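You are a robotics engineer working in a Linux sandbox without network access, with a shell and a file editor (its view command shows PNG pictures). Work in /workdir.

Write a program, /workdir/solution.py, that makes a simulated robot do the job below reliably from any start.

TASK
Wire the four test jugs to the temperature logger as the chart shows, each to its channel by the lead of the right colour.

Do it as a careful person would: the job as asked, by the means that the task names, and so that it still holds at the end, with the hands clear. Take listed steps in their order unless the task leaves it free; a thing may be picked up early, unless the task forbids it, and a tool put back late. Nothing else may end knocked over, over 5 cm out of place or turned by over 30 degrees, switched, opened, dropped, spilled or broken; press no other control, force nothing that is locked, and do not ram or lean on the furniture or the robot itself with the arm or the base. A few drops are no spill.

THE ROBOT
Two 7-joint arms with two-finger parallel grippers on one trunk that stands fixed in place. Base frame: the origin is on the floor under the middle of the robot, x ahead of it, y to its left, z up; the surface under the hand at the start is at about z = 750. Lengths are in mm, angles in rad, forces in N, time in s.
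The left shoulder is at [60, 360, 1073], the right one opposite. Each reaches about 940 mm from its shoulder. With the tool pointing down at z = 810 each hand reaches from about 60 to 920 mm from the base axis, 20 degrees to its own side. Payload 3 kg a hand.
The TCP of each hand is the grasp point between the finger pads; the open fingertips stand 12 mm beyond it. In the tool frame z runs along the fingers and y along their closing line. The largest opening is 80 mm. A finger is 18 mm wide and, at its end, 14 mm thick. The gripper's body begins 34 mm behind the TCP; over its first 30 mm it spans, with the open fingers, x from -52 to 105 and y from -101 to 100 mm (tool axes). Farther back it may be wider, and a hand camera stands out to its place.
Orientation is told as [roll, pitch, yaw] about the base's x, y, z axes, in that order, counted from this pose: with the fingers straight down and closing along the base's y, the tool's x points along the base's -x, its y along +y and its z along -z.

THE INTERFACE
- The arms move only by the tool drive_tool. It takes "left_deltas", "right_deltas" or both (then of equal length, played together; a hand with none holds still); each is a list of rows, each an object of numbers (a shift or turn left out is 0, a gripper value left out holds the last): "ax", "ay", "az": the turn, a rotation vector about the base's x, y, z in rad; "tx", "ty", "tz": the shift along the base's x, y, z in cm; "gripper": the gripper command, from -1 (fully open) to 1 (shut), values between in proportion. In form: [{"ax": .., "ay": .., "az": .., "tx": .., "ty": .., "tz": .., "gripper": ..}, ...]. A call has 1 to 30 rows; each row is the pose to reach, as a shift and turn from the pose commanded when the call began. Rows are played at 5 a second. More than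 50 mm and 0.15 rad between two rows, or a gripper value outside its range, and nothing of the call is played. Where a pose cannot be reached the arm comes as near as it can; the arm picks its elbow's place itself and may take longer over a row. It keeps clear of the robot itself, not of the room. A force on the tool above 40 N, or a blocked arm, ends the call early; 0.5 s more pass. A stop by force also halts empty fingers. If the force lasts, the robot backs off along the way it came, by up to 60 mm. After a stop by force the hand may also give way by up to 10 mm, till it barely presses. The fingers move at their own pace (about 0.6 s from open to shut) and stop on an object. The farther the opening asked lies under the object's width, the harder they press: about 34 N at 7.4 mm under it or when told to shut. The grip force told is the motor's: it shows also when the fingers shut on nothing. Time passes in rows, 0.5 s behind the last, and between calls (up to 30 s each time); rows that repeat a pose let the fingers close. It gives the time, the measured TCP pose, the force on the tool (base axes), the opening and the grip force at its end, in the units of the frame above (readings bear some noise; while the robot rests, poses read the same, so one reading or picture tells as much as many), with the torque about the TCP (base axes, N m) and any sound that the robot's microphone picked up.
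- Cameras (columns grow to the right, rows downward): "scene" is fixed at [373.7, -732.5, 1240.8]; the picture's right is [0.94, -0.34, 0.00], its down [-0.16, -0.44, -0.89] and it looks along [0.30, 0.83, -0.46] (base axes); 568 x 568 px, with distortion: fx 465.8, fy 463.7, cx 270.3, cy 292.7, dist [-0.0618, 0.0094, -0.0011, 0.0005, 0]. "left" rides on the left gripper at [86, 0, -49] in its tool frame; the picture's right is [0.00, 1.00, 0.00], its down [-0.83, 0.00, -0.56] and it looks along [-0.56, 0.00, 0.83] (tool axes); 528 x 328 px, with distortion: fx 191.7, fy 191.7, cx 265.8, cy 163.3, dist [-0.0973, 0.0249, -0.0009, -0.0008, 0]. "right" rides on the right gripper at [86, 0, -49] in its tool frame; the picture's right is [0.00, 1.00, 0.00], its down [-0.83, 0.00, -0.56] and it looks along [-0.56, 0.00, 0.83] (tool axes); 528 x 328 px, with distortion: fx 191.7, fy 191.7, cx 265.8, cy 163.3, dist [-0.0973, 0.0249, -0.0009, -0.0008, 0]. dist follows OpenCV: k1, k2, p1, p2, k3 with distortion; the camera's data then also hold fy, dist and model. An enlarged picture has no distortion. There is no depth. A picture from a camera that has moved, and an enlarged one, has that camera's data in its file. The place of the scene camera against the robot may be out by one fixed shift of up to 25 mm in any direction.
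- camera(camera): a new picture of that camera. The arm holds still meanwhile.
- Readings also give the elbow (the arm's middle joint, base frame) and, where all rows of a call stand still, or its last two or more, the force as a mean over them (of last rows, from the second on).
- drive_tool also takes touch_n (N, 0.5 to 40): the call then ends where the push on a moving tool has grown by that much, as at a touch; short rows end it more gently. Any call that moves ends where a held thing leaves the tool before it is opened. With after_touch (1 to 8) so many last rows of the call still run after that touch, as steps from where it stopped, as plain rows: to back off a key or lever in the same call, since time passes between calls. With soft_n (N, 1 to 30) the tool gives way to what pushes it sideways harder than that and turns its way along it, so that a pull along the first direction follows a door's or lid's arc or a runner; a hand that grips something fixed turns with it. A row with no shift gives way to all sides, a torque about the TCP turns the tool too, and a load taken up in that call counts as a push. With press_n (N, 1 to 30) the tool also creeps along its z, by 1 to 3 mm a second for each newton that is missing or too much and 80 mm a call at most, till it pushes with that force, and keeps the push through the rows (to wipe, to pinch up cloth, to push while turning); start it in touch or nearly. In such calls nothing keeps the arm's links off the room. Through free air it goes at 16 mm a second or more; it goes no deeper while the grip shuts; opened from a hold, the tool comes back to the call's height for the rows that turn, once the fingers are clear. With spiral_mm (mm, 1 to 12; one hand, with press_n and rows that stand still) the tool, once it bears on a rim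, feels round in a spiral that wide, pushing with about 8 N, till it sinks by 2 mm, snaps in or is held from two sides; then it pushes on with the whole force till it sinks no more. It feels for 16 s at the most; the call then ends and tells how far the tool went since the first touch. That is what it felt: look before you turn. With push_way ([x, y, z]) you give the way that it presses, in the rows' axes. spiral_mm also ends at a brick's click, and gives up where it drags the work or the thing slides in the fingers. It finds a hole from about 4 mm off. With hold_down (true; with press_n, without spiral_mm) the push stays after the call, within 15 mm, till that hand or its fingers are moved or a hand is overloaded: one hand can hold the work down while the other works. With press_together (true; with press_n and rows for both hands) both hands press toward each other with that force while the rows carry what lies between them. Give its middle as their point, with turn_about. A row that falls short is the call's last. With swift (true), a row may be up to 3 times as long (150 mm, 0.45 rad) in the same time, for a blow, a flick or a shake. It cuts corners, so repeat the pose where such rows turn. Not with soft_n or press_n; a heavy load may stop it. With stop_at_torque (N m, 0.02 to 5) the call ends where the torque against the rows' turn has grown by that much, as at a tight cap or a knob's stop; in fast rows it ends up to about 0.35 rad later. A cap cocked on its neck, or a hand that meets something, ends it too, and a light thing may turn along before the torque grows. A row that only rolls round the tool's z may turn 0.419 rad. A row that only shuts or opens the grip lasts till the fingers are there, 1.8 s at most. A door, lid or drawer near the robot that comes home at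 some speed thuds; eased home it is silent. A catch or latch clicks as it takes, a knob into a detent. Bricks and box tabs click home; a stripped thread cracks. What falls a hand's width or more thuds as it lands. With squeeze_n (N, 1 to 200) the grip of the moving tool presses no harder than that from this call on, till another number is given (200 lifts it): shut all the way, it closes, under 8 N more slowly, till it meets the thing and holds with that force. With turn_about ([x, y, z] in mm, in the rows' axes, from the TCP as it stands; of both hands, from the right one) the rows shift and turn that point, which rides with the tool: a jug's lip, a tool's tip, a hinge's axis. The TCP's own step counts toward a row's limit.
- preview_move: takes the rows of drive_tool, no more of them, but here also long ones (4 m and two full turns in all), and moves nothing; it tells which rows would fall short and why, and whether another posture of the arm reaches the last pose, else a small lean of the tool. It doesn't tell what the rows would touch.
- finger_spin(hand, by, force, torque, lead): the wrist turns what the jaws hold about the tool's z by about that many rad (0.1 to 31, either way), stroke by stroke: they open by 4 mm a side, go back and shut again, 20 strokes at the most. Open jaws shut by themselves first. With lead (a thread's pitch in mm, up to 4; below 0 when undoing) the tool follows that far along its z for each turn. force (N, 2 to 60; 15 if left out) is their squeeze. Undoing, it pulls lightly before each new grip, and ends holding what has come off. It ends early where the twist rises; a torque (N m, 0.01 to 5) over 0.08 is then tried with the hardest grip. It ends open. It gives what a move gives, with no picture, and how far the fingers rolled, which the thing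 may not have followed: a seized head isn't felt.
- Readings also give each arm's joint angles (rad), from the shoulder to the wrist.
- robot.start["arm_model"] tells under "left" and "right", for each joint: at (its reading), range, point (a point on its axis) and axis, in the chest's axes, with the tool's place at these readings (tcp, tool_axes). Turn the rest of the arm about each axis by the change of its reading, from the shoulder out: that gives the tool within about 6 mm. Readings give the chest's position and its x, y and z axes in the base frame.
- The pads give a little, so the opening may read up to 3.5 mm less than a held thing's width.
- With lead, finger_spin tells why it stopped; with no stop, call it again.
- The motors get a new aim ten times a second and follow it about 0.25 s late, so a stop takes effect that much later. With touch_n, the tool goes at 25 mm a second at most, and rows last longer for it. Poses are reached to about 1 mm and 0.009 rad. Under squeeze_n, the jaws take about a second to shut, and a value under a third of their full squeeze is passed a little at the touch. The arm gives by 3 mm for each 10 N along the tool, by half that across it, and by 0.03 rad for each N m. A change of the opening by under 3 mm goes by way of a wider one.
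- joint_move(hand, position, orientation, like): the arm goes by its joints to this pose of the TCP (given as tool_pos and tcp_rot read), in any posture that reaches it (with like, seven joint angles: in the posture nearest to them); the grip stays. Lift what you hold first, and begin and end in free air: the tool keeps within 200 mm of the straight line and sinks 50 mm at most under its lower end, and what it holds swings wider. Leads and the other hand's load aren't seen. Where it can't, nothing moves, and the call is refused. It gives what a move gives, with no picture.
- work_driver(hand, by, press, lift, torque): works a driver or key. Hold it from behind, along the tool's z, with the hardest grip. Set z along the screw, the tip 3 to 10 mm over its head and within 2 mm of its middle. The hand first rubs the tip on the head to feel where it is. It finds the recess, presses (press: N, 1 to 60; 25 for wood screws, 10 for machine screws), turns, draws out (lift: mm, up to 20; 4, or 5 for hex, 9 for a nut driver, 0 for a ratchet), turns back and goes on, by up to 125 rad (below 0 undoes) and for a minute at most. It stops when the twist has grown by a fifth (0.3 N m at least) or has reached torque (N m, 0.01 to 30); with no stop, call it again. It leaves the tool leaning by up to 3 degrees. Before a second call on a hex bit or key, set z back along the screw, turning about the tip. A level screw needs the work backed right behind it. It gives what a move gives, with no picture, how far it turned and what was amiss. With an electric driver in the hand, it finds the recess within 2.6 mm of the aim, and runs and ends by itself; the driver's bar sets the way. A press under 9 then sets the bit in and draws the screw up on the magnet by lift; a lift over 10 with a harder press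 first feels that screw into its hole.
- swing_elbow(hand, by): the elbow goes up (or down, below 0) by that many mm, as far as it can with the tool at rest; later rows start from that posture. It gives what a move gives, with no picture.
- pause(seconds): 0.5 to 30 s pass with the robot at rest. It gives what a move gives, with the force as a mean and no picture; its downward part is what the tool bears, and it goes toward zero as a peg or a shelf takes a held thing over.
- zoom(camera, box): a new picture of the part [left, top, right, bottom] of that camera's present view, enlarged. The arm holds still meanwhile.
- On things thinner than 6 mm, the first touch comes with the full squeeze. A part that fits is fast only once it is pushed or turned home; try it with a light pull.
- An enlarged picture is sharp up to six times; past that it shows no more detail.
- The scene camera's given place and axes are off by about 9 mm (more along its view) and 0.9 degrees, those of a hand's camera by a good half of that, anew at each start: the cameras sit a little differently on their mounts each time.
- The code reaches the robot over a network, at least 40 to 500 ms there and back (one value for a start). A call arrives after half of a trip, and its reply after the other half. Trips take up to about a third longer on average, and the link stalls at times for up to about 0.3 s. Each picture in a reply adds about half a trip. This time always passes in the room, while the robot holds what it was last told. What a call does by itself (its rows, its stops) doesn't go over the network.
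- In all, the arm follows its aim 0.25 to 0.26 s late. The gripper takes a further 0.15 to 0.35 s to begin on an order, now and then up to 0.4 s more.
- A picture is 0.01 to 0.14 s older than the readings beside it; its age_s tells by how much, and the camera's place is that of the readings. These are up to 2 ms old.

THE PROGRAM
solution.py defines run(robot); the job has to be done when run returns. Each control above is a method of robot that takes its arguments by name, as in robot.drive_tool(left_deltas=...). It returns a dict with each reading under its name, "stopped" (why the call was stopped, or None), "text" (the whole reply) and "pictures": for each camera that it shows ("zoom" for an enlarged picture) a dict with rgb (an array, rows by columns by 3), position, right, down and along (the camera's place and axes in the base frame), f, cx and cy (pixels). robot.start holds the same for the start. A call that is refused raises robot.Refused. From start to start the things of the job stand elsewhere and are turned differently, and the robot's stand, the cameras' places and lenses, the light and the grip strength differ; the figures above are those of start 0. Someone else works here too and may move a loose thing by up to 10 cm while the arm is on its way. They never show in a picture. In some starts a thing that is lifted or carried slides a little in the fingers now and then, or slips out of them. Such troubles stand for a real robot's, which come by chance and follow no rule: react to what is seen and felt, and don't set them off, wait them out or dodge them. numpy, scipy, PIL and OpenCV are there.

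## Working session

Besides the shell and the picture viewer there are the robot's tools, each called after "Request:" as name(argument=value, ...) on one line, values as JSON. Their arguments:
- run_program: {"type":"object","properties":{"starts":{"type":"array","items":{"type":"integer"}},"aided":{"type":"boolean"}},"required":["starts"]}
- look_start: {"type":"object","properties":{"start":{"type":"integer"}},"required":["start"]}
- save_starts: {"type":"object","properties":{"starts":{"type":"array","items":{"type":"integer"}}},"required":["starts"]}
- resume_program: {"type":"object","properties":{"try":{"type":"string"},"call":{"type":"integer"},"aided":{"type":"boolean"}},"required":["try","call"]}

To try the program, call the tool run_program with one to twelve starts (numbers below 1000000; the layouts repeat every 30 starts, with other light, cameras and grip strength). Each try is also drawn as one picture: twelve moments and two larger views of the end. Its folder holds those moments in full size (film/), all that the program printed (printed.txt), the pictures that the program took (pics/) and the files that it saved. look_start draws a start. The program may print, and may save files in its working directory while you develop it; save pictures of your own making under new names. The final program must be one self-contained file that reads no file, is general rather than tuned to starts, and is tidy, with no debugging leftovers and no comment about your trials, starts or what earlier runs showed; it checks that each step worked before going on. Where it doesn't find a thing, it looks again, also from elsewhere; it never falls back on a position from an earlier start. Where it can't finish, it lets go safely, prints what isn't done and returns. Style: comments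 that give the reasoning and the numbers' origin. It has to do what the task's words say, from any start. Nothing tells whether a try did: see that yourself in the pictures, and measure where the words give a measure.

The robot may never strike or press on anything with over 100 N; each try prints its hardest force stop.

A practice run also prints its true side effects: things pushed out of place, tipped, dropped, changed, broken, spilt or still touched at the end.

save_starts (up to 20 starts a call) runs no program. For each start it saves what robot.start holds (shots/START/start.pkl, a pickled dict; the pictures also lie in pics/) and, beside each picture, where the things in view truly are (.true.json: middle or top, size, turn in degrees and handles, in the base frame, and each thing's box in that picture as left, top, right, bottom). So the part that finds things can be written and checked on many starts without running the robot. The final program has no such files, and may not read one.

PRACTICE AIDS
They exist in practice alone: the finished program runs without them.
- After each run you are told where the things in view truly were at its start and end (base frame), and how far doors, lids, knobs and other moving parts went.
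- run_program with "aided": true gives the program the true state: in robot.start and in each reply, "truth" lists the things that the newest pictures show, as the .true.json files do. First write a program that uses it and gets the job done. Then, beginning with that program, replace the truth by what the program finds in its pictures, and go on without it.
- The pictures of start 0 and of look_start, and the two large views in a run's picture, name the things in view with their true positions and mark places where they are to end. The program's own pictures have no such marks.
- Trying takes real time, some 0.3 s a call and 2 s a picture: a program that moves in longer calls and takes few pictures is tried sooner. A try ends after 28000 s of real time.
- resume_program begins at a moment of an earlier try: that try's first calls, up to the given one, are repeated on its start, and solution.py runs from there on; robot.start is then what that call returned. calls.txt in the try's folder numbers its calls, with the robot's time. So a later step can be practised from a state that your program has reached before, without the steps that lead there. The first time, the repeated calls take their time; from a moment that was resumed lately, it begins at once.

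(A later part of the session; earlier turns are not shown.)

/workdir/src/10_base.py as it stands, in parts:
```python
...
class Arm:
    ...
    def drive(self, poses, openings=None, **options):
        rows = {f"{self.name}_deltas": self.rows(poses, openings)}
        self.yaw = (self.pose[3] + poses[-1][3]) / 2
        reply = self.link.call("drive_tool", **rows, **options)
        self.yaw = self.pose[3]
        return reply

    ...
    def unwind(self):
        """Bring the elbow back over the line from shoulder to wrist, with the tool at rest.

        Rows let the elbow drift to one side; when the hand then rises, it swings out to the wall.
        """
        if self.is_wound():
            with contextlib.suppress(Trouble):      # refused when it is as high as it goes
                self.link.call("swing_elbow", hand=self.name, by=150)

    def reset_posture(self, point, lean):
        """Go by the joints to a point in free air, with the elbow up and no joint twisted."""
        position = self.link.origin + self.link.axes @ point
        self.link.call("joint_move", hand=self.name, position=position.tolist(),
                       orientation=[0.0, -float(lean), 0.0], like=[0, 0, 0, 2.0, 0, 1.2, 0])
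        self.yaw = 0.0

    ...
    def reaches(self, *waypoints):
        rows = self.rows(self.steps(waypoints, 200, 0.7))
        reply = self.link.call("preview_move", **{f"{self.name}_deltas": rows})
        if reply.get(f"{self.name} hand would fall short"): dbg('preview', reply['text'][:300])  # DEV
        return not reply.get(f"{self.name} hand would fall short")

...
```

```bash
cd /workdir && cat src/60_job.py
```

```text
# ---------------------------------------------------------------------------- the job

LEAD_REACH = 440.0      # from one socket; a lead is 550 mm long, and its bends take the rest


def overhang(places, channel):
    """How far a lead's slack stands over the table's edge, with its loose plug at these places.

    The cable is stiff: it runs straight out from the channel to a bend, and from there straight
    to the plug, 590 mm in all. Slack of 50 mm stays put; twice that can drag the plug off.
    """
    out, aside = -places[..., 0], places[..., 1] - channel.place[1]
    return (590 ** 2 - out ** 2 - aside ** 2) / (2 * (590 - out)) + TABLE_EDGE


def cable_gap(places, yaws, plugs):
    """How near to these plugs the last 200 mm of a lead pass, with its end at places and yaws."""
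    cable = footprint(places, yaws, [(along, 0) for along in range(-200, 41, 20)])
    gaps = [np.linalg.norm(cable - plug.at(along)[:2], axis=-1).min(-1)
            for plug in plugs for along in (-10, 35)]
    return np.min(gaps, 0) if gaps else np.inf


def gets_down(arm, *targets):
    return arm.reaches(*way_down(arm, targets[0]), *targets)


class Job:
    """Decides which plug goes next, by which hand and which hold."""

    def __init__(self, arms, wiring):
        self.arms, self.wiring = arms, wiring
        self.sockets = [socket for pair in wiring.values() for socket in pair]
        self.jugs = [jug for _, jug in wiring.values()]
        self.failures = 0       # of the step in hand
        self.tries = collections.Counter()
        self.last_shifted = None
        self.rolls = {socket: {} for socket in self.sockets}
        # Tilting a hand about the plug, towards its own shoulder, lets it reach further across.
        for socket, arm in itertools.product(self.sockets, arms):
            for roll in (0, -arm.side * 15 * DEG):
                poses = [before_socket(Hold(arm), socket, depth, roll) for depth in (-60, 45)]
                if arm.side * socket.place[1] > -120 and arm.reaches(*poses):
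                    self.rolls[socket][arm] = roll
                    break
        dbg('rolls', {s.name: {a.name: round(r / DEG) for a, r in v.items()} for s, v in self.rolls.items()})  # DEV

    def arm_at(self, y):
        return self.arms[0 if y > 0 else 1]

    def other_end(self, socket):
        return next(other for other in self.wiring[socket.colour] if other is not socket)

    def side_of(self, socket):
        """A jug gets the end of its lead that lies on its side, the channel the other one."""
        jug = self.wiring[socket.colour][1]
        return np.sign(jug.place[1]) * (1 if socket is jug else -1)

    def overview(self, arm, aside=None):
        """Look down from the parking place, or from that far to the hand's own side."""
        if aside is not None:
            arm.move(pose([-90, arm.side * aside, 290], 0, -18 * DEG))
        y = arm.pose[1]
        overview = Overview(arm.look([[TABLE_EDGE - 35, y - 240, 0], [10, y + 240, 0]]))
        if aside is not None:
            arm.park()
        return overview

    def search(self, socket):
        """The loose plug for this socket and the overview that shows it, or None."""
        side, seen = self.side_of(socket), []
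        near, far = self.arm_at(side), self.arm_at(-side)
        for arm, aside in ((near, None), (near, 60), (far, None), (near, 420), (far, 60)):
            overview = self.overview(arm, aside)
            for plug in overview.plugs(socket.colour)[:2]:
                if all(np.linalg.norm(plug.place - known.place) > 25 for known, _ in seen):
                    seen.append((plug, overview))
            dbg('find', socket.name, arm.name, aside, [p for p, _ in seen], 'true', [DEV_truth(p) for p, _ in seen])  # DEV
            seen.sort(key=lambda found: -side * found[0].place[1])
            # A lone plug on the far side is the other end, unless that one is plugged in.
            if seen and (len(seen) > 1 or side * seen[0][0].place[1] > 0
                         or self.other_end(socket).filled):
                return seen[0]
        return None

    def find(self, socket):
        """As search; but a plug that is hidden or hard by the rig is fetched by its other end."""
        other, found = self.other_end(socket), self.search(socket)
        rescue = self.lay_anew if other.filled else self.tug
        kinds = EASY_HOLDS + TIGHT_HOLDS if other.filled else EASY_HOLDS
        while not (found and self.holds_for(*found, kinds)) and self.tries[socket, rescue] < 2:
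            self.tries[socket, rescue] += 1
            dbg('tug')  # DEV
            rescue(other)
            self.hands_up()
            found = self.search(socket)
        if not (found or other.filled or socket in self.jugs):
            found = self.search(other)      # the ends are alike; the jug's is fetched later
        if not found:
            raise Trouble("it is not to be seen")
        return found

    def tug(self, socket):
        """Draw a lead along the table by this socket's plug."""
        found = self.search(socket)
        if found:
            self.shift(*found, socket, draw=110)

    def lay_anew(self, socket):
        """Unplug a lead, lay its loose end on the open table, and plug it in again."""
        hold, roll = self.own_hold(socket)
        socket.filled = False
        grip_in_socket(hold, socket.place - [BODY_END, 0, 0], roll)
        hold.arm.move(before_socket(hold, socket, -20, roll), row_mm=3)
        hoist(hold.arm)
        plug_in(hold, socket, roll)

    def own_hold(self, socket):
        arm = self.arm_at(socket.place[1])
        return Hold(arm), self.rolls[socket].get(arm, 0)

    def could_fall(self, plug, socket):
        """Whether the plug is at the table's edge, or the weight of its slack may drag it off."""
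        return (min(plug.place[0], plug.at(PIN_END)[0]) < TABLE_EDGE + 20
                or (socket in self.jugs and overhang(plug.place, self.other_end(socket)) > 45))

    def is_clear(self, hold, target, loops=()):
        """Whether the hand can come down to that pose, as far as rig, wrist and wall go."""
        # The elbow follows the tool's axis; tilted outward, it is the first to reach the wall.
        tilt = -tool_axes(*target[3:])[1, 2]
        return (-160 * DEG < hold.arm.side * target[3] < 118 * DEG
                and hold.arm.side * target[1] > -200
                and (tilt < 0.1 or target[1] + 500 * tilt < TABLE_END - 120)
                and all(clearance(p, hold.opening, self.sockets, loops) > 4
                        for p in (target, *way_down(hold.arm, target))))

    def holds_for(self, plug, overview, kinds):
        """Those holds that have room at this plug, the nearer hand's first."""
        own, room = self.arm_at(plug.place[1]), overview.room_beside(plug, edge_counts=False)
        holds = [Hold(arm, kind) for arm in (own, self.arm_at(-own.side)) for kind in kinds]
        return [hold for hold in holds
                if hold.has_room(plug, room) and self.is_clear(hold, hold.on(plug))]

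    def direct_hold(self, plug, overview, socket, loops=()):
        """A hold by the sides with which a hand can take the plug to its socket, or None."""
        # A cable across the pin would be carried along and pinched against the socket.
        beside_pin = list(itertools.product(range(23, 48, 6), (-8, 8)))
        room = overview.room_beside(plug, edge_counts=False)
        if room(footprint(plug.place, plug.yaw, beside_pin)).reshape(-1, 2).min(0).max() < 2:
            return None
        for hold in self.holds_for(plug, overview, [SIDE_HOLD]):
            target = hold.on(plug)
            if (hold.arm in self.rolls[socket] and self.is_clear(hold, target, loops)
                    and gets_down(hold.arm, target)):
                return hold
        return None

    def is_good_place(self, place, yaw, socket):
        """Whether a plug put down like that could then be taken straight to its socket."""
        # Let go, a plug may roll by 8 mm, turn by 6 degrees or spring back by 14 mm.
        landings = [(place + [8, 0, 0], yaw - 6 * DEG), (place + [8, 0, 0], yaw + 6 * DEG),
                    (place - 14 * heading(yaw), yaw)]
        loops = self.inner_jugs(socket)
        return any(all(self.is_clear(hold, hold.hand_pose(*at), loops) for at in landings)
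                   and gets_down(hold.arm, hold.hand_pose(place, yaw))
                   for hold in map(Hold, self.rolls[socket]))

    def better_places(self, plug, overview, socket, draw):
        """Good places and yaws for the plug, the best first and each 25 mm from those before.

        A cable is springy, so a plug stays put best if it is drawn rather than pushed, and
        points away from where the cable lay some 170 mm behind it.
        """
        other = self.other_end(socket)
        grid = level_grid([TABLE_EDGE + 45, -448], [-70, 449], 8.0, BODY_RADIUS).reshape(-1, 3)
        if other.filled:
            grid = grid[np.linalg.norm(grid - other.place, axis=1) < LEAD_REACH]
        bends = (0, -15, 15, -30, 30)
        places, bend = np.repeat(grid, len(bends), 0), np.tile(bends, len(grid))
        offsets = (places - plug.at(-170))[:, :2]
        yaws = np.arctan2(offsets[:, 1], offsets[:, 0]) + bend * DEG
        pull = np.hypot(*offsets.T) - 170
        spots = Hold(None).finger_spots() + [(along, 0) for along in range(-30, 50, 10)]
        room = overview.room_beside(plug, edge_counts=True)(footprint(places, yaws, spots)).min(1)
        # Each drawback counts as so many mm of extra way.
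        cost = (np.linalg.norm(places - plug.place, axis=1) + 3 * np.maximum(draw - pull, 0)
                + 2.5 * np.abs(bend) + 15 * np.maximum(12 - room, 0) + 200 * (room < 5)
                + 6 * np.maximum(35 - cable_gap(places, yaws, overview.other_plugs(plug)), 0))
        if socket in self.jugs:
            cost += 6 * np.maximum(overhang(places, other) - 15, 0)
        else:       # from further out it would drag the other end to where the channels' leads go
            cost += 5 * np.maximum(np.abs(places[:, 1]) - 385, 0)
        tried = [plug.place]
        for index in np.argsort(cost):
            place, yaw = places[index], yaws[index]
            if (np.linalg.norm(place - tried, axis=1).min() > 25
                    and self.is_good_place(place, yaw, socket)):
                tried.append(place)
                DEVS['place'] = f'{place} {yaw / DEG:.0f} room {room[index]:.0f} pull {pull[index]:.0f} bend {bend[index]}'  # DEV
                yield place, yaw

    def shift(self, plug, overview, socket, draw=0):
        """Move a plug to where it can be taken to its socket; tells whether a hand could."""
        holds = self.holds_for(plug, overview, EASY_HOLDS + TIGHT_HOLDS)
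        places = self.better_places(plug, overview, socket, draw) if holds else ()
        for place, yaw in itertools.islice(places, 8):
            for hold in np.roll(holds, -self.failures):     # after a failure, the next best
                source, target = hold.on(plug), hold.hand_pose(place, yaw)
                if self.is_clear(hold, target) and gets_down(hold.arm, source, target):
                    dbg('place', DEVS['place'], hold.part, np.round(source[3:] / DEG))  # DEV
                    self.last_shifted = socket
                    pick_up(hold, plug)
                    put_down(hold, target)
                    return True
        return False

    def free(self, plug, overview, socket):
        """Shift the plug; or, if that has just been done, a lead that still lies across it."""
        for other in overview.other_plugs(plug) if self.last_shifted is socket else ():
            its_sockets = [s for s in self.wiring[other.colour] if not s.filled]
            if its_sockets and cable_gap(other.place, other.yaw, [plug]) < 30:
                its_socket = max(its_sockets, key=lambda s: self.side_of(s) * other.place[1])
                dbg('neighbour', other)  # DEV
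                if self.shift(other, overview, its_socket):
                    return
        if not self.shift(plug, overview, socket):
            raise Trouble("no hand can get at it")

    def inner_jugs(self, socket):
        """The jugs whose loops will stand in front of the table where this socket's plug lies."""
        return [jug for jug in self.jugs if socket.place[1] / jug.place[1] > 1]

    def lay_ready(self, socket):
        """Tell whether the plug lies safe, ready and outside the loops to come; else shift it."""
        (plug, overview), loops = self.find(socket), self.inner_jugs(socket)
        if not self.could_fall(plug, socket) and self.direct_hold(plug, overview, socket, loops):
            return True
        self.free(plug, overview, socket)
        return False

    def fill(self, socket):
        """Plug in that socket's plug, or else shift it; tells whether it is in."""
        plug, overview = self.find(socket)
        hold = self.direct_hold(plug, overview, socket)
        self.tries[socket] += hold is not None
        if hold is None or self.tries[socket] % 3 == 0:     # twice in vain: try it elsewhere
            self.free(plug, overview, socket)
            return False
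        taken = pick_up(hold, plug)
        try:
            plug_in(hold, socket, self.rolls[socket][hold.arm])
        except Trouble:
            if hold.holds():
                now = hold.arm.pose
                hold.arm.move(np.r_[TURNING_LINE, now[1], max(now[2], 125), now[3:]], row_mm=25)
                put_down(hold, taken)
            raise
        return True

    def push_back(self, socket, plug):
        """Push home a plug that has worked part of the way out of its socket."""
        hold, roll = self.own_hold(socket)
        grip_in_socket(hold, np.r_[plug.place[0], socket.place[1:]], roll)
        push_home(hold, socket, roll)
        return True

    def hands_up(self):
        for arm in self.arms:
            if not arm.is_parked():
                let_go(arm)
                go_up(arm)

    def repeat(self, step, socket, *more):
        """Repeat a step until it reports that it is through, or has failed four times."""
        self.failures = 0
        for _ in range(9):
            try:
                if socket.filled or step(socket, *more):
                    return
            except Trouble as trouble:
                print(f"The {socket.colour} plug for {socket.name}: {trouble}.")
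                dbg('TROUBLE', socket.name, trouble)  # DEV
                self.failures += 1
                if self.failures == 4:
                    return
            finally:
                self.hands_up()

    def prepare(self):
        """Secure plugs that could fall or be out of reach; returns channels and jugs in order.

        Channels go first, as a lead that hangs from a jug bars the hand's way to the table.
        Leads go from the rig outward, so that no loop is hooked round a later lead, and inner
        jugs before outer ones, whose leads pass in front of them.
        """
        overviews = {arm: self.overview(arm) for arm in self.arms}
        distance = dict.fromkeys(self.wiring, 0.0)
        for socket in self.sockets:
            overview = overviews[self.arm_at(self.side_of(socket))]
            plugs = overview.plugs(socket.colour)
            dbg('first', plugs)  # DEV
            distance[socket.colour] -= plugs[0].place[0] if plugs else TABLE_EDGE / 2
            if not (plugs and self.holds_for(plugs[0], overview, EASY_HOLDS)
                    and not self.could_fall(plugs[0], socket)):
                self.repeat(self.lay_ready, socket)
        channels = [self.wiring[colour][0] for colour in sorted(distance, key=distance.get)]
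        return channels, sorted(self.jugs, key=lambda jug: abs(jug.place[1]))

    def fill_all(self, channels, jugs):
        for channel in channels:
            self.repeat(self.fill, channel)
        for jug in jugs:
            # A hand that reaches under a finished loop would catch it and pull a plug out.
            # Laying one plug ready can disturb its neighbour, hence twice.
            outer = [other for other in jugs if jug in self.inner_jugs(other)]
            for socket in [jug, *outer] * 2 if outer and not jug.filled else ():
                self.repeat(self.lay_ready, socket)
            for socket in [*channels, jug]:     # laying a lead anew may have left a channel empty
                self.repeat(self.fill, socket)

    def plugs_in(self, sockets, point):
        """What sits in these sockets, seen from above, where a gap behind the socket shows."""
        arm = self.arm_at(point[1])
        arm.move(pose(point, 0, -10 * DEG))
        view = arm.look([socket.place - [25, 0, 0] for socket in sockets], 35)
        arm.park()
        return [fit_plug([OutlineMatcher(view, socket.colour)],
                         Plug(socket.colour, np.r_[socket.place - [BODY_END + 4, 0, 0], 0, 0]),
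                         [8, 1, 0.5, 1.5, 1], (2, 1, 0.6)) for socket in sockets]

    def inspect(self):
        """Check that each plug is still home, from a second place if the first leaves a doubt."""
        for middle, points in ((240, ([-60, 240, 340], [-45, 300, 330])),
                               (0, ([-70, 90, 290], [-70, -90, 290])),
                               (-240, ([-60, -240, 340], [-45, -300, 330]))):
            doubts = {s: [] for s in self.sockets if abs(s.place[1] - middle) < 120}
            for point in points:
                sockets = list(doubts)
                for socket, plug in zip(sockets, self.plugs_in(sockets, point) if sockets else ()):
                    # The fit is good to about 2 mm; with its pin hidden a plug matches 0.6 or so.
                    gap = socket.place[0] - plug.at(BODY_END)[0]
                    dbg('inspect', socket.name, [round(-gap, 1), 0], round(plug.match, 2), DEV_truth(plug))  # DEV
                    socket.filled = plug.match > 0.4 and gap < 4
                    doubts[socket].append(plug)
                    if socket.filled:
                        del doubts[socket]
            for socket, plugs in doubts.items():
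                plug = max(plugs, key=lambda plug: plug.match)
                if plug.match > 0.4:
                    self.repeat(self.push_back, socket, plug)

    def do(self):
        order = self.prepare()
        for _ in range(3):
            self.fill_all(*order)
            self.inspect()
            if all(socket.filled for socket in self.sockets):
                break


def run(robot):
    link = Link(robot)
    arms = [Arm(link, hand) for hand in HANDS]
    try:
        job = Job(arms, read_wiring(arms, survey(link, arms)))
    except Trouble as trouble:
        print(f"Not done: no lead is plugged in, because {trouble}.")
        dbg('TROUBLE x x', trouble)  # DEV
        return
    dbg('origin', link.origin, link.yaw / DEG)  # DEV
    try:
        job.do()
    except Trouble as trouble:
        print(f"Cannot go on: {trouble}.")
        dbg('TROUBLE x x END', trouble)  # DEV
    for socket in job.sockets:
        state = "is in" if socket.filled else "is NOT in"
        print(f"The {socket.colour} lead {state} {socket.name}.")
```

```bash
cd /workdir && cat src/50_grasp.py; cat build.sh
```

```text
# ---------------------------------------------------------------------------- holding plugs

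# Holds as (part, turn, lean, skew) of the hand against the plug, in degrees. Leaning the hand back
# and skewing it get the fingers closer to the rig, but take the wrist near its limits.
SIDE_HOLD = ("sides", 0, 15, 0)
EASY_HOLDS = [("sides", 0, 8, 0), ("pin", 0, 8, 0)] + [
    ("ends", turn, lean, 0) for lean in (5, 15, 23, 30) for turn in (-90, 90)]
TIGHT_HOLDS = [("ends", turn, lean, skew) for skew in (-8, 8, -16, 16) for lean in (23, 30)
               for turn in (-90, 90)]
TURNING_LINE = -140.0       # this far before the rig, the hand clears the jugs at any yaw


def shifted(hand_pose, by):
    return hand_pose + np.r_[by, 0, 0, 0]


class Hold:
    """One way for one hand to hold a plug, as the hand's pose in the plug's own axes.

    By its sides, the pin is free and the camera sees along it: the hold for plugging in. But each
    finger needs bare table, so a plug under another lead is first drawn out by its pin. And the
    hand is 200 mm wide, so a plug near the jugs is first moved by its two end faces, with the
    fingertips resting on the cone and the pin.
    """

    def __init__(self, arm, kind=SIDE_HOLD):
        self.arm, (self.part, turn, lean, skew) = arm, kind
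        self.turn = Rotation.from_euler("zyz", [skew, -lean, turn], degrees=True)
        # 7 mm behind the body's middle keeps the hand off the logger when the plug is home.
        self.offset, self.width, self.opening = {
            "sides": (np.array([-7.0, 0, 7]), 2 * BODY_RADIUS, 26),
            "pin": (np.array([31.0, 0, 7]), 2 * PIN_RADIUS, 18),
            "ends": (self.turn.apply((FINGER_TIP + 4.5) * UP), 2 * BODY_END, 43)}[self.part]

    def finger_spots(self):
        """Spots (along, across) beside the plug where the fingers need bare table."""
        spots = itertools.product((-9, 0, 9), (-1, 1), (0, 7, FINGER_THICKNESS))
        return [(self.offset[0] + 3 + along, side * (self.opening / 2 + across))
                for along, side, across in spots]

    def has_room(self, plug, room):
        return (self.part == "ends"
                or room(footprint(plug.place, plug.yaw, self.finger_spots())).min() > 2.5)

    def hand_pose(self, place, yaw, pitch=0.0, roll=0.0):
        plug_axes = Rotation.from_euler("xyz", [roll, -pitch, yaw])
        roll, pitch, yaw = (plug_axes * self.turn).as_euler("xyz")
        middle = -self.arm.side * 40 * DEG      # of the wrist's range, which favours inward turns
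        yaw = middle + wrap(yaw - middle)
        return np.r_[place + plug_axes.apply(self.offset), yaw, -pitch, roll]

    def on(self, plug):
        """The pose for this plug; a pitch under 3 degrees is within what the fit can tell."""
        return self.hand_pose(plug.place, plug.yaw, plug.pitch * (abs(plug.pitch) > 3 * DEG))

    def holds(self):
        return -4.5 < self.arm.read("gripper_width") - self.width < 2     # the pads give

    def measure(self, view, colour):
        """Update the hold from a picture of the plug in the fingers; returns that plug."""
        now = self.arm.pose
        hand = Rotation.from_matrix(tool_axes(*now[3:]) @ TOOL_AT_REST)
        plug_axes = hand * self.turn.inv()
        roll, pitch, yaw = plug_axes.as_euler("xyz")
        guess = Plug(colour, np.r_[now[:3] - plug_axes.apply(self.offset), yaw, -pitch])
        plug = fit_plug([OutlineMatcher(view, colour)], guess, [5, 1, 3, 1.5, 10],
                        (1.6, 0.8, 0.4, 0.25))
        dbg('in hand', plug, 'guess', guess, 'true', DEV_truth(plug))  # DEV
        if plug.match < 0.42:
            raise Trouble("the plug cannot be made out in the fingers")
        inverse = Rotation.from_euler("xyz", [roll, -plug.pitch, plug.yaw]).inv()
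        self.turn, self.offset = inverse * hand, inverse.apply(now[:3] - plug.place)
        return plug


def hand_hull(opening):
    """Points on the outside of the hand in tool axes: fingers, body, front block and camera."""
    points = [(x, side * (opening / 2 + y), z) for x in (-9, 9) for side in (-1, 1)
              for y, z in ((0, FINGER_TIP), (FINGER_THICKNESS, FINGER_TIP), (26, -34))]
    points += [(x * np.interp(abs(y), (60, 101), (31, 22)), y, z) for x in (-1, 0, 1)
               for y in np.linspace(-101, 101, 15) for z in (-34, -95)]
    points += [(x, y, z) for x, z in ((-52, -45), (-52, -82), (105, -51), (114, -80))
               for y in (-25, 0, 25)]
    return np.array(points)


def clearance(hand_pose, opening, sockets, loops):
    """How far the hand is from the wall, the logger, the jugs, the plugs that are in, and loops.

    The hand comes from above, so the room under each of these is closed to it too.
    """
    x, y, z = (hand_pose[:3] + hand_hull(opening) @ tool_axes(*hand_pose[3:]).T).T
    gaps = [TABLE_END - np.abs(y), np.max([-x, np.abs(y) - 110, z - 96], 0)]
    gaps += [np.maximum(np.hypot(x - behind, y - jug - np.sign(jug) * out) - radius, z - top)
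             for jug in JUG_OFFSETS for behind, out, radius, top in (JUG_HOLDER, THUMBSCREW)]
    gaps += [np.max([-55 - x, np.abs(y - s.place[1]) - 10, z - s.place[2] - 10], 0)
             for s in sockets if s.filled]
    # A finished lead stands out from its jug in a loop, which swings up to 60 mm to the outside.
    gaps += [np.maximum(np.sign(jug.place[1]) * (y - jug.place[1]) - 56, z - 230) for jug in loops]
    return np.min(gaps)


def footprint(places, yaws, spots):
    """Where spots (along, across) of plugs at these places and yaws lie on the table."""
    turned = np.exp(1j * np.asarray(yaws))[..., None] * (np.array(spots) @ [1, 1j])
    return np.asarray(places)[..., None, :2] + np.stack([turned.real, turned.imag], -1)


def way_down(arm, target):
    """Waypoints from a hand's parking place to 40 mm short of a pose on the table.

    High up the hand keeps its wrist forward, or the upper arm would have to lean backward. It
    turns only low down.
    """
    hover = shifted(target, -40 * tool_axes(*target[3:])[:, 2])
    y = np.clip(hover[1], -440, 440)
    return (pose([-110, arm.side * max(arm.side * y, 100), 270], 0, -18 * DEG),
            pose([TURNING_LINE, y, 135], 0, -12 * DEG),
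            np.r_[TURNING_LINE, y, 105, hover[3:]], hover)


def way_across(start, goal):
    """Waypoints to goal: straight, or by the open table if the hand would graze the rig."""
    if min(clearance(between, 0, (), ()) for between in np.linspace(start, goal, 40)) > 3:
        return [goal]
    return [np.r_[min(end[0], TURNING_LINE), end[1:]] for end in (start, goal)] + [goal]


def lower_to_touch(arm, target):
    """Feel the way down to a plug, whose height is known to about 3 mm; tells if it touched.

    The table's height is known to 1 mm, so the fingertips stop just short of it.
    """
    above, bottom, lean = shifted(target, 7 * UP), shifted(target, -7 * UP), abs(target[4])
    bottom[2] = max(bottom[2], FINGER_TIP * np.cos(lean) + FINGER_WIDTH / 2 * np.sin(lean) + 1.5)
    if arm.drive(arm.steps([above], 4.0), touch_n=6)["stopped"]:
        return True
    arm.settle(above, 0.8)
    return bool(arm.drive(arm.steps([bottom], 1.0), touch_n=3.5)["stopped"])


def pick_up(hold, plug):
    """Take the plug and lift it a little; returns the pose at which it was taken."""
    arm = hold.arm
    arm.move(*way_down(arm, hold.on(plug)), opening=hold.opening, row_mm=35)
    # A second picture from another angle gives the height, and shows if the plug was moved.
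    close = OutlineMatcher(arm.look([plug.at(RELIEF_END), plug.at(PIN_END)], 22), plug.colour)
    plug = fit_plug([*plug.matchers, close], plug, [3, 3, 5, 4, 7], (3, 2, 1, 0.6))
    dbg('close', plug, 'true', DEV_truth(plug))  # DEV
    if plug.match < 0.45:
        raise Trouble("the plug is no longer where it was seen")
    target = hold.on(plug)
    touched = lower_to_touch(arm, target)
    dbg('touch at', (arm.pose - target)[:3], touched)  # DEV
    if arm.pose[2] > target[2] + 6:
        raise Trouble("something is in the fingers' way")
    if hold.part == "ends":
        # The faces stand only 3 mm above the cone, so the fingertips must stay down as they shut.
        arm.drive([arm.pose] * 7, [hold.opening] * 5 + [0, 0], press_n=4)
    else:
        if touched:
            arm.move(shifted(arm.pose, 0.8 * UP))
        arm.grip(0)
    taken = arm.pose
    dbg('width', arm.read('gripper_width'))  # DEV
    if not hold.holds():
        arm.grip(hold.opening)
        raise Trouble("the fingers did not close on the plug")
    arm.move(way_down(arm, taken)[-1], row_mm=20)
    return taken


def put_down(hold, target):
    arm = hold.arm
    hover = way_down(arm, target)[-1]
    arm.move(*way_across(arm.pose, hover), row_mm=25)
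    if not hold.holds():
        raise Trouble("the plug slipped out of the fingers")
    lower_to_touch(arm, target)
    arm.grip(hold.opening)
    arm.move(hover, row_mm=20)


def let_go(arm):
    """After a step that failed, set down whatever the fingers still hold."""
    width, now = arm.read("gripper_width"), arm.pose
    if arm.read("gripper_force") < 10:
        return
    with contextlib.suppress(Trouble):      # a caught lead is better let go where it is
        if width > 3 and now[2] > 40:
            arm.move(np.r_[min(now[0], -150), now[1:]], row_mm=15)
            arm.move(np.r_[arm.pose[:2], min(now[2], 60), now[3:]], row_mm=25)
            arm.drive(arm.steps([np.r_[arm.pose[:2], 17, now[3:]]], 2.0), touch_n=5)
    arm.grip(width + 12)


def go_up(arm):
    """From wherever the empty hand is, back from the rig and up to its parking place."""
    now = arm.pose
    high, middle, low, hover = way_down(arm, now)
    try:
        if now[2] < 40:
            arm.move(hover, row_mm=20)
        if now[2] < 200:
            arm.move(np.r_[low[:2], max(low[2], now[2]), now[3:]], middle)
            arm.unwind()
            arm.move(high)
        arm.park()
    except Trouble:
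        dbg('TROUBLE go up', sys.exc_info()[1])  # DEV
        # A joint is at its end, or the elbow is out at the wall.
        now = arm.pose
        arm.unwind()
        arm.drive(arm.steps([np.r_[-170, np.clip(now[1], -280, 280), 320, now[3:]]], 30))
        arm.reset_posture([-150, arm.side * 260, 340], 0)
        arm.park()


# ---------------------------------------------------------------------------- plugging in

OFF_PLUG = [-10.0, 0.0, 35.0]       # along the fingers, till their tips are clear of the plug


def before_socket(hold, socket, depth, roll):
    """The hand's pose when the pin's tip is that deep in the socket."""
    return hold.hand_pose(socket.place + [depth - PIN_END, 0, 0], 0, 0, roll)


def way_to_socket(hold, start, socket, roll):
    """Waypoints from just over the table.

    The hand sets off for the socket as it rises, so as not to drag the lead's other end, and
    does its turning well away from the jugs.
    """
    front = shifted(before_socket(hold, socket, -16, roll), -8 * UP)     # so the socket shows
    aside = start[1] + np.clip((front[1] - start[1]) / 2, -150, 150)
    return (np.r_[TURNING_LINE, aside, 125, front[3:]],
            np.r_[-105, front[1], max(front[2], 125), front[3:]], front)


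def push_home(hold, socket, roll):
    """Push in a plug that is lined up with its socket, and let go of it if it snaps in.

    A pin slides in against under 5 N for its first half, then against about 12 N till it snaps.
    """
    arm, heard = hold.arm, ""

    def depth():
        return arm.pose[0] - before_socket(hold, socket, 0, roll)[0]

    for goal, force in ((12, 8), (PIN_END - BODY_END + 10, 24)):
        target = before_socket(hold, socket, max(goal, depth() + 1), roll)
        reply = arm.drive(arm.steps([target], 2.0), touch_n=force)
        heard += reply["text"]
        dbg('push', goal, 'reached', round(depth(), 1), arm.read('wrist_force'), bool(reply['stopped']), 'snap' in heard)  # DEV
        if depth() < 6:
            # The tip bears on the rim: feel round for the hole.
            heard += arm.drive([arm.pose] * 2, press_n=8, spiral_mm=5,
                               push_way=arm.link.axes[:, 0].tolist())["text"]
            dbg('SPIRAL', arm.pose - target)  # DEV
            if depth() < 6:
                return
            hold.offset[1:] += Rotation.from_euler("x", -roll).apply((arm.pose - target)[:3])[1:]
    if "snap" in heard:
        socket.filled = True
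        # The arm gives about 1 mm for 4.5 N; take that off before opening.
        arm.drive([shifted(arm.pose, [min(arm.read("wrist_force")[0], 0) / 4.5, 0, 0])])
        arm.grip(hold.opening)
        arm.move(shifted(arm.pose, OFF_PLUG), row_mm=15)


def plug_in(hold, socket, roll):
    """Carry the held plug to its socket, push it home and let go."""
    arm = hold.arm
    way = way_to_socket(hold, arm.pose, socket, roll)
    arm.move(*way_across(arm.pose, way[0]), row_mm=30)
    arm.unwind()
    arm.move(*way[1:], row_mm=30)
    for _ in range(2):
        # The plug may have slid in the fingers. Seeing it and the socket in one picture also
        # cancels what is left of the camera's error.
        view = arm.look([arm.pose[:3] - 5 * UP], 26)
        if not hold.holds():
            raise Trouble("the plug slipped out of the fingers")
        hold.measure(view, socket.colour)
        seen = socket_centre(view, socket.place, socket.diameter, 4)
        dbg('socket seen', None if seen is None else seen - socket.place, 'offset', hold.offset)  # DEV
        if seen is not None:
            socket.place = seen
        near = before_socket(hold, socket, -6, roll)
        if not 5 * DEG < near[4] < 35 * DEG or hold.offset[0] > 1:
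            raise Trouble("the plug has slid too far in the fingers")
        arm.settle(near)
        push_home(hold, socket, roll)
        if socket.filled:
            return
        arm.move(near, way[-1], row_mm=6)
    raise Trouble("the plug did not snap in")


def grip_in_socket(hold, place, roll):
    """Take hold of a plug that sticks in a socket, with its middle at that place."""
    arm, target = hold.arm, hold.hand_pose(place, 0, 0, roll)
    over = shifted(target, OFF_PLUG)
    arm.move(np.r_[-105, over[1], 280, over[3:]], np.r_[-105, over[1], max(over[2], 125), over[3:]],
             over, opening=hold.opening, row_mm=25)
    arm.settle(over, 1.0)
    arm.move(target, row_mm=8)
    arm.settle(target)
    arm.grip(0)
    if not hold.holds():
        raise Trouble("the fingers found no plug in the socket")


def hoist(arm):
    """Lift the held lead till it hangs free, and lower its other end on the hand's own side.

    A lead hangs 600 mm from the fingers, and 50 mm behind them. The hand goes slowly, so that
    it does not swing, and inward on its way down, so that the plug falls over pointing outward.
    It leans far to reach over the middle, and little before its shoulder, where a folded arm
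    would push the elbow out to the wall.
    """
    start, landing = arm.pose[1], arm.side * 360
    arm.move(pose([-120, start, 300], 0, 20 * DEG), pose([-100, start, 650], 0, 60 * DEG),
             row_mm=20)
    arm.move(pose([-70, landing, 620], 0, 15 * DEG), pose([-70, landing, 540], 0, 15 * DEG),
             pose([-130, (start + landing) / 2, 300]), row_mm=10)

#!/bin/sh
# dev build: everything; final build: ./build.sh final
cd /workdir
if [ "$1" = final ]; then cat $(ls src/*.py | grep -v 05_dev) | grep -v '# DEV$' > solution.py; else cat src/*.py > solution.py; fi
python3 -m py_compile solution.py && wc -l solution.py
```

```bash
cd /workdir && cat runs/023_start603/printed.txt; awk '{printf "%s:%s:%s  ", $1,$2,$4; if (NF>4) printf "[%s %s %s %s] ", $5,$6,$7,$8}' runs/023_start603/calls.txt | sed 's/drive_tool/D/g; s/preview_move/p/g; s/swing_elbow/E/g; s/zoom/Z/g; s/joint_move/J/g' | fold -w 200 | sed -n 4,40p
```

```text
The white plug for channel 1: row 1 steps farther than a row can; nothing moved.
The yellow lead is in channel 2.
The yellow lead is in jug A.
The white lead is in channel 1.
The white lead is in jug B.
The red lead is in channel 4.
The red lead is in jug C.
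The blue lead is in channel 3.
The blue lead is in jug D.
7:68.7:D  58:70.8:D  59:71.0:Z  60:73.3:D  61:73.5:Z  62:75.8:D  63:76.2:p  64:76.3:p  65:76.5:p  66:76.7:p  67:76.8:p  68:77.0:p  69:77.2:p  70:77.3:p  71:77.5:p  72:77.7:p  73:77.8:p  74:78.0:p  75:
78.2:Z  76:78.6:Z  77:83.9:Z  78:85.2:p  79:85.4:p  80:90.2:D  81:90.4:Z  82:93.3:D  83:94.1:D  84:96.6:D  85:98.1:D  86:99.2:D  87:100.5:D  88:102.9:D  89:103.8:D  90:105.9:D  91:107.3:D  92:108.6:D 
 93:112.4:D  94:113.4:E  95:114.8:D  96:116.4:D  97:117.4:E  98:119.0:J  99:119.2:Z  100:119.9:p  101:120.5:Z  102:122.3:p  103:122.5:p  104:127.4:D  105:127.5:Z  106:130.5:D  107:131.4:D  108:132.2:D
  109:133.1:D  110:135.4:D  111:136.7:D  112:137.7:D  113:140.0:D  114:142.5:D  115:143.4:D  116:144.3:D  117:146.5:D  118:148.0:D  119:149.3:D  120:152.8:D  121:153.8:E  122:155.2:D  123:157.0:D  124
:157.2:Z  125:157.7:p  126:157.9:Z  127:159.3:p  128:159.4:p  129:164.3:D  130:165.3:D  131:165.5:Z  132:168.3:D  133:169.2:D  134:170.1:D  135:172.5:D  136:174.0:D  137:175.3:D  138:176.8:D  139:179.
2:D  140:180.1:D  141:181.0:D  142:183.1:D  143:184.5:D  144:185.6:D  145:189.5:D  146:190.5:E  147:191.9:D  148:193.5:D  149:194.5:E  150:196.0:J  151:196.2:Z  152:196.8:p  153:201.8:D  154:202.7:D  
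155:202.8:Z  156:205.7:D  157:207.9:D  158:209.4:D  159:210.5:D  160:214.0:D  161:214.9:E  162:218.2:D  163:218.3:Z  164:219.5:D  165:220.3:D  166:221.2:D  167:223.9:D  168:227.6:D  169:228.5:D  170:2
29.9:D  171:231.2:D  172:233.3:D  173:235.0:D  174:236.6:D  175:237.6:E  176:239.2:J  177:239.3:Z  178:240.5:p  179:240.7:p  180:240.8:p  181:241.0:p  182:241.2:p  183:241.4:p  184:241.5:p  185:241.7:
p  186:241.9:p  187:242.1:p  188:242.2:p  189:242.4:p  190:242.6:p  191:242.8:p  192:242.9:p  193:243.1:p  194:243.3:p  195:243.5:p  196:243.6:p  197:243.8:p  198:244.0:p  199:247.1:D  200:247.2:Z  20
1:250.1:D  202:251.0:D  203:253.9:D  204:256.4:D  205:257.4:D  206:259.1:D  207:261.4:D  208:262.3:D  209:263.2:D  210:264.0:D  211:266.7:D  212:268.2:D  213:269.4:D  214:271.7:D  215:273.2:D  216:274
.6:D  217:274.8:Z  218:276.1:p  219:280.0:D  220:281.3:D  221:283.3:D  222:285.0:D  223:285.2:Z  224:286.0:p  225:286.5:p  226:286.7:p  227:291.6:D  228:292.6:D  229:292.8:Z  230:295.4:D  231:296.3:D 
 232:297.2:D  233:299.7:D  234:301.3:D  235:302.5:D  236:303.6:D  237:305.9:D  238:306.8:D  239:309.0:D  240:310.3:D  241:311.4:D  242:315.1:D  243:316.5:D  244:318.5:D  245:318.7:Z  246:319.5:p  247:
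320.1:p  248:320.3:p  249:320.5:p  250:320.7:p  251:320.9:p  252:321.0:p  253:321.2:p  254:321.4:p  255:321.6:p  256:321.7:p  257:321.9:p  258:322.1:p  259:322.3:p  260:322.4:p  261:326.3:D  262:326.5
:Z  263:329.5:D  264:330.4:D  265:333.3:D  266:335.8:D  267:336.9:D  268:338.1:D  269:340.6:D  270:341.5:D  271:344.0:D  272:345.4:D  273:346.7:D  274:348.6:D  275:350.1:D  276:351.4:D  277:351.5:Z  2
78:352.4:p  279:357.5:D  280:358.8:D  281:359.0:Z  282:361.8:D  283:362.6:D  284:363.5:D  285:365.6:D  286:367.1:D  287:368.2:D  288:371.6:D  289:373.0:E  290:375.2:D  291:375.4:Z  292:376.6:D  293:37
7.5:D  294:378.3:D  295:381.0:D  296:384.8:D  297:385.7:D  298:387.2:D  299:388.4:D  300:390.5:D  301:392.2:D  302:393.9:D  303:394.8:E  304:396.5:J  305:396.7:Z  306:401.0:p  307:401.1:p  308:406.1:D
  309:407.2:D  310:407.4:Z  311:410.0:D  312:412.2:D  313:413.9:D  314:415.0:D  315:416.1:D  316:418.6:D  317:420.8:D  318:422.3:D  319:423.4:D  320:426.9:D  321:427.9:E  322:429.3:D  323:431.3:D  324
:432.3:E  325:434.3:J  326:434.5:Z  327:435.1:p  328:440.0:D  329:441.4:D  330:441.6:Z  331:444.4:D  332:446.4:D  333:447.9:D  334:449.0:D  335:452.1:D  336:453.3:E  337:455.4:D  338:455.5:Z  339:456.
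6:D  340:457.5:D  341:458.4:D  342:460.9:D  343:464.6:D  344:465.5:D  345:467.0:D  346:468.2:D  347:470.3:D  348:472.0:D  349:474.2:D  350:475.2:E  351:476.9:J  352:477.1:Z  353:477.6:p  354:482.5:D  
355:484.2:D  356:484.4:Z  357:487.3:D  358:488.1:D  359:489.0:D  360:490.9:D  361:492.4:D  362:493.4:D  363:496.7:D  364:498.1:E  365:500.4:D  366:500.6:Z  367:501.7:D  368:502.6:D  369:503.4:D  370:5
06.2:D  371:510.0:D  372:510.9:D  373:512.1:D  374:513.4:D  375:515.6:D  376:517.3:D  377:519.1:D  378:519.3:Z  379:523.9:p  380:524.1:p  381:527.0:D  382:527.1:Z  383:529.9:D  384:530.8:D  385:533.6:
D  386:536.6:D  387:537.6:D  388:538.7:D  389:541.2:D  390:542.1:D  391:544.8:D  392:546.2:D  393:547.5:D  394:549.1:D  395:550.1:E  396:551.6:D  397:552.7:D  398:552.8:Z  399:556.5:p  400:556.7:Z  40
1:560.8:p  402:561.0:p  403:564.3:D  404:564.5:Z  405:567.3:D  406:568.1:D  407:569.0:D  408:572.0:D  409:575.0:D  410:576.1:D  411:578.8:D  412:581.3:D  413:582.1:D  414:584.6:D  415:586.1:D  416:587
.1:D  417:588.8:D  418:590.3:D  419:591.6:D  420:591.7:Z  421:595.8:p  422:596.0:p  423:600.8:D  424:601.7:D  425:601.9:Z  426:604.7:D  427:605.6:D  428:607.6:D  429:609.1:D  430:610.2:D  431:611.3:D 
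 432:613.8:D  433:614.6:D  434:615.5:D  435:617.8:D  436:619.3:D  437:620.3:D  438:623.6:D  439:625.1:D  440:626.9:D  441:627.0:Z  442:627.6:p  443:627.8:Z  444:631.1:p  445:631.3:Z  446:631.9:p  447:
632.1:Z  448:635.3:p  449:640.2:D  450:640.3:Z  451:642.9:D  452:643.8:D  453:645.9:D  454:647.4:D  455:648.4:D  456:651.5:D  457:652.5:E  458:654.6:D  459:654.7:Z  460:656.0:D  461:656.8:D  462:657.7
:D  463:660.4:D  464:664.2:D  465:665.1:D  466:666.4:D  467:667.6:D  468:669.2:D  469:670.2:E  470:672.0:J  471:672.1:Z  472:672.7:p  473:672.9:Z  474:674.1:p  475:674.2:p  476:678.5:D  477:678.7:Z  4
78:681.5:D  479:682.4:D  480:683.3:D  481:685.6:D  482:687.2:D  483:688.3:D  484:689.4:D  485:691.9:D  486:692.8:D  487:695.1:D  488:696.6:D  489:697.6:D  490:700.7:D  491:702.2:D  492:703.5:D  493:70
3.6:Z  494:704.2:p  495:704.4:Z  496:705.0:p  497:705.2:Z  498:705.7:p  499:705.9:Z  500:706.6:p  501:711.5:D  502:712.4:D  503:712.6:Z  504:715.4:D  505:716.3:D  506:718.4:D  507:719.9:D  508:720.9:D
  509:723.4:D  510:725.7:D  511:725.9:Z  512:727.0:D  513:727.9:D  514:728.7:D  515:731.2:D  516:734.9:D  517:735.8:D  518:737.2:D  519:738.5:D  520:740.2:D  521:740.3:Z  522:741.0:p  523:745.5:D  524
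:745.6:Z  525:748.2:D  526:749.1:D  527:751.2:D  528:752.7:D  529:753.8:D  530:756.2:D  531:758.1:D  532:758.3:Z  533:759.4:D  534:760.4:D  535:763.1:D  536:766.8:D  537:767.6:D  538:768.9:D  539:770.
2:D  540:771.9:D  541:772.0:Z  542:772.7:p  543:777.5:D  544:778.4:D  545:778.6:Z  546:781.5:D  547:783.5:D  548:784.8:D  549:786.0:D  550:788.7:D  551:790.6:D  552:790.8:Z  553:791.9:D  554:794.4:D  
555:797.9:D  556:798.8:D  557:801.0:D  558:802.2:D  559:803.9:D  560:805.0:D  561:805.1:Z  562:806.3:D  563:808.3:D  564:808.5:Z  565:810.2:D  566:811.8:D  567:812.0:Z  568:813.1:D  
```

View /workdir/runs/023_start603/film.png

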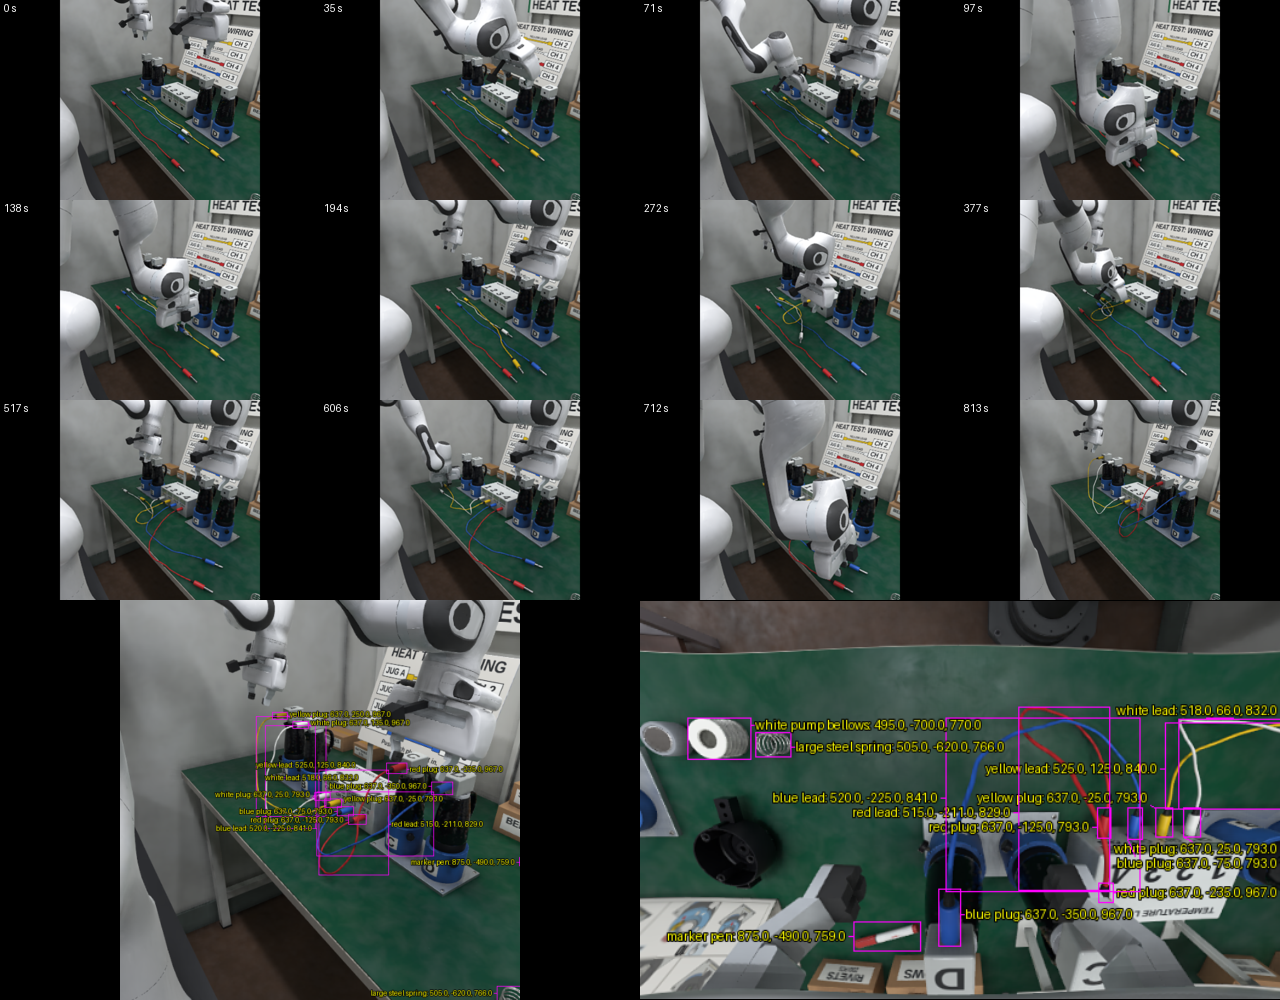

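View /workdir/runs/023_start611/film.png

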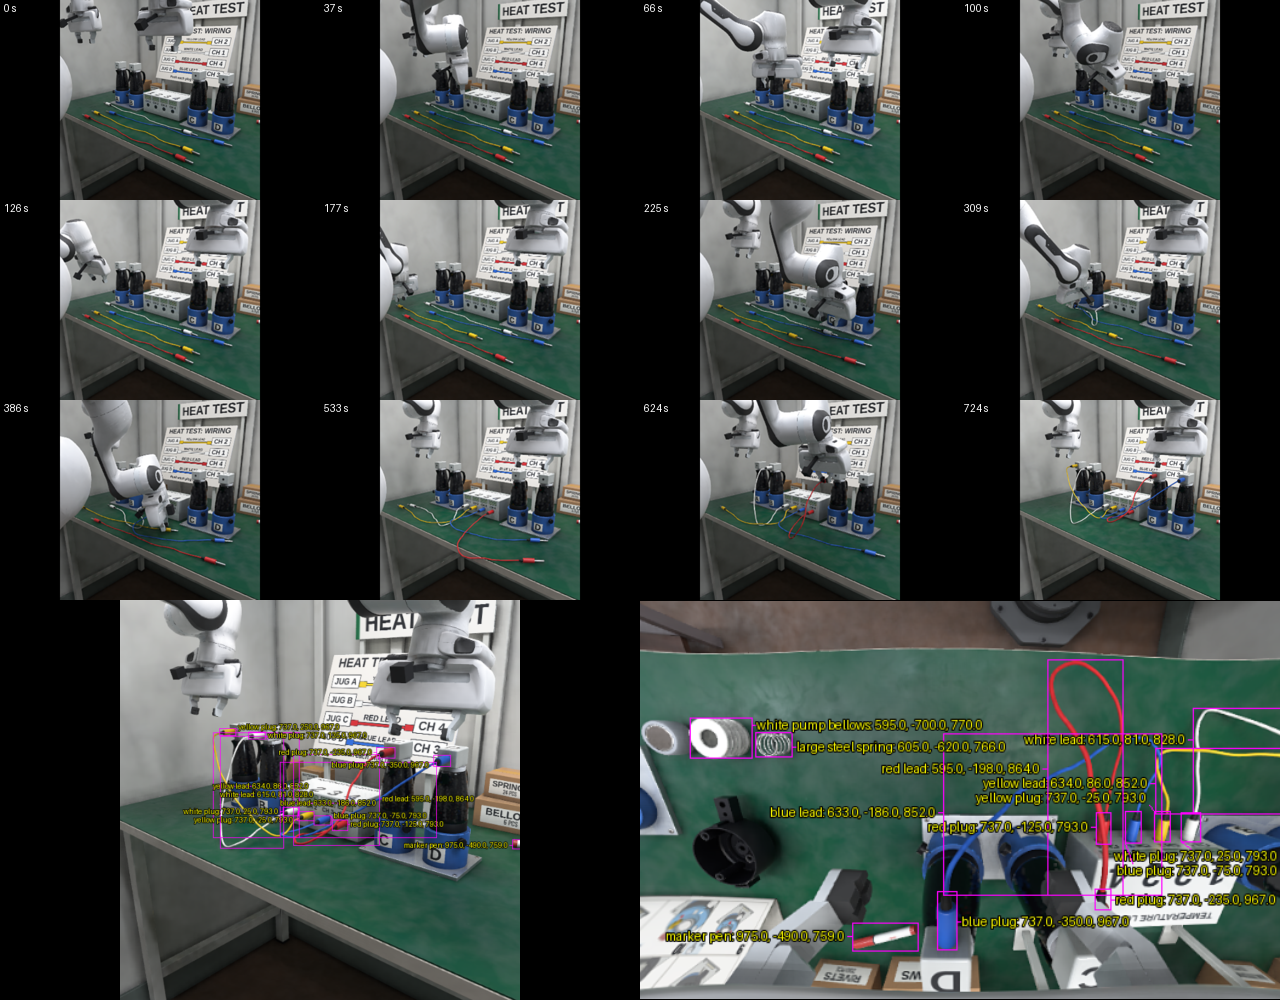

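```bash
cd /workdir && ls runs/023_start603/film; ls runs/023_start603/pics | grep png | sed -n 25,50p | tr '\n' ' '
```

```text
00_0s.png
01_35s.png
02_71s.png
03_97s.png
04_138s.png
05_194s.png
06_272s.png
07_377s.png
08_517s.png
09_606s.png
10_712s.png
11_813s.png
071_zoom.png 073_zoom.png 088_zoom.png 089_zoom.png 090_zoom.png 096_zoom.png 118_zoom.png 120_zoom.png 125_zoom.png 148_zoom.png 150_zoom.png 156_zoom.png 179_zoom.png 183_zoom.png 193_zoom.png 208_zoom.png 232_zoom.png 251_zoom.png 258_zoom.png 265_zoom.png 283_zoom.png 300_zoom.png 316_zoom.png 321_zoom.png 331_zoom.png 347_zoom.png 
```

```bash
cd /workdir && python3 -c "
from PIL import Image
d='runs/023_start603/'
ims=[Image.open(d+'film/06_272s.png').convert('RGB').resize((852,852))]
small=[Image.open(d+'pics/%s_zoom.png'%n).convert('RGB') for n in ('208','232','251','258')]
W=Image.new('RGB',(852+900,900))
W.paste(ims[0],(0,0))
for i,s in enumerate(small):
    s.thumbnail((450,450)); W.paste(s,(852+450*(i%2),450*(i//2)))
W.save('v/c.png')
"
```

```text
(no output)
```

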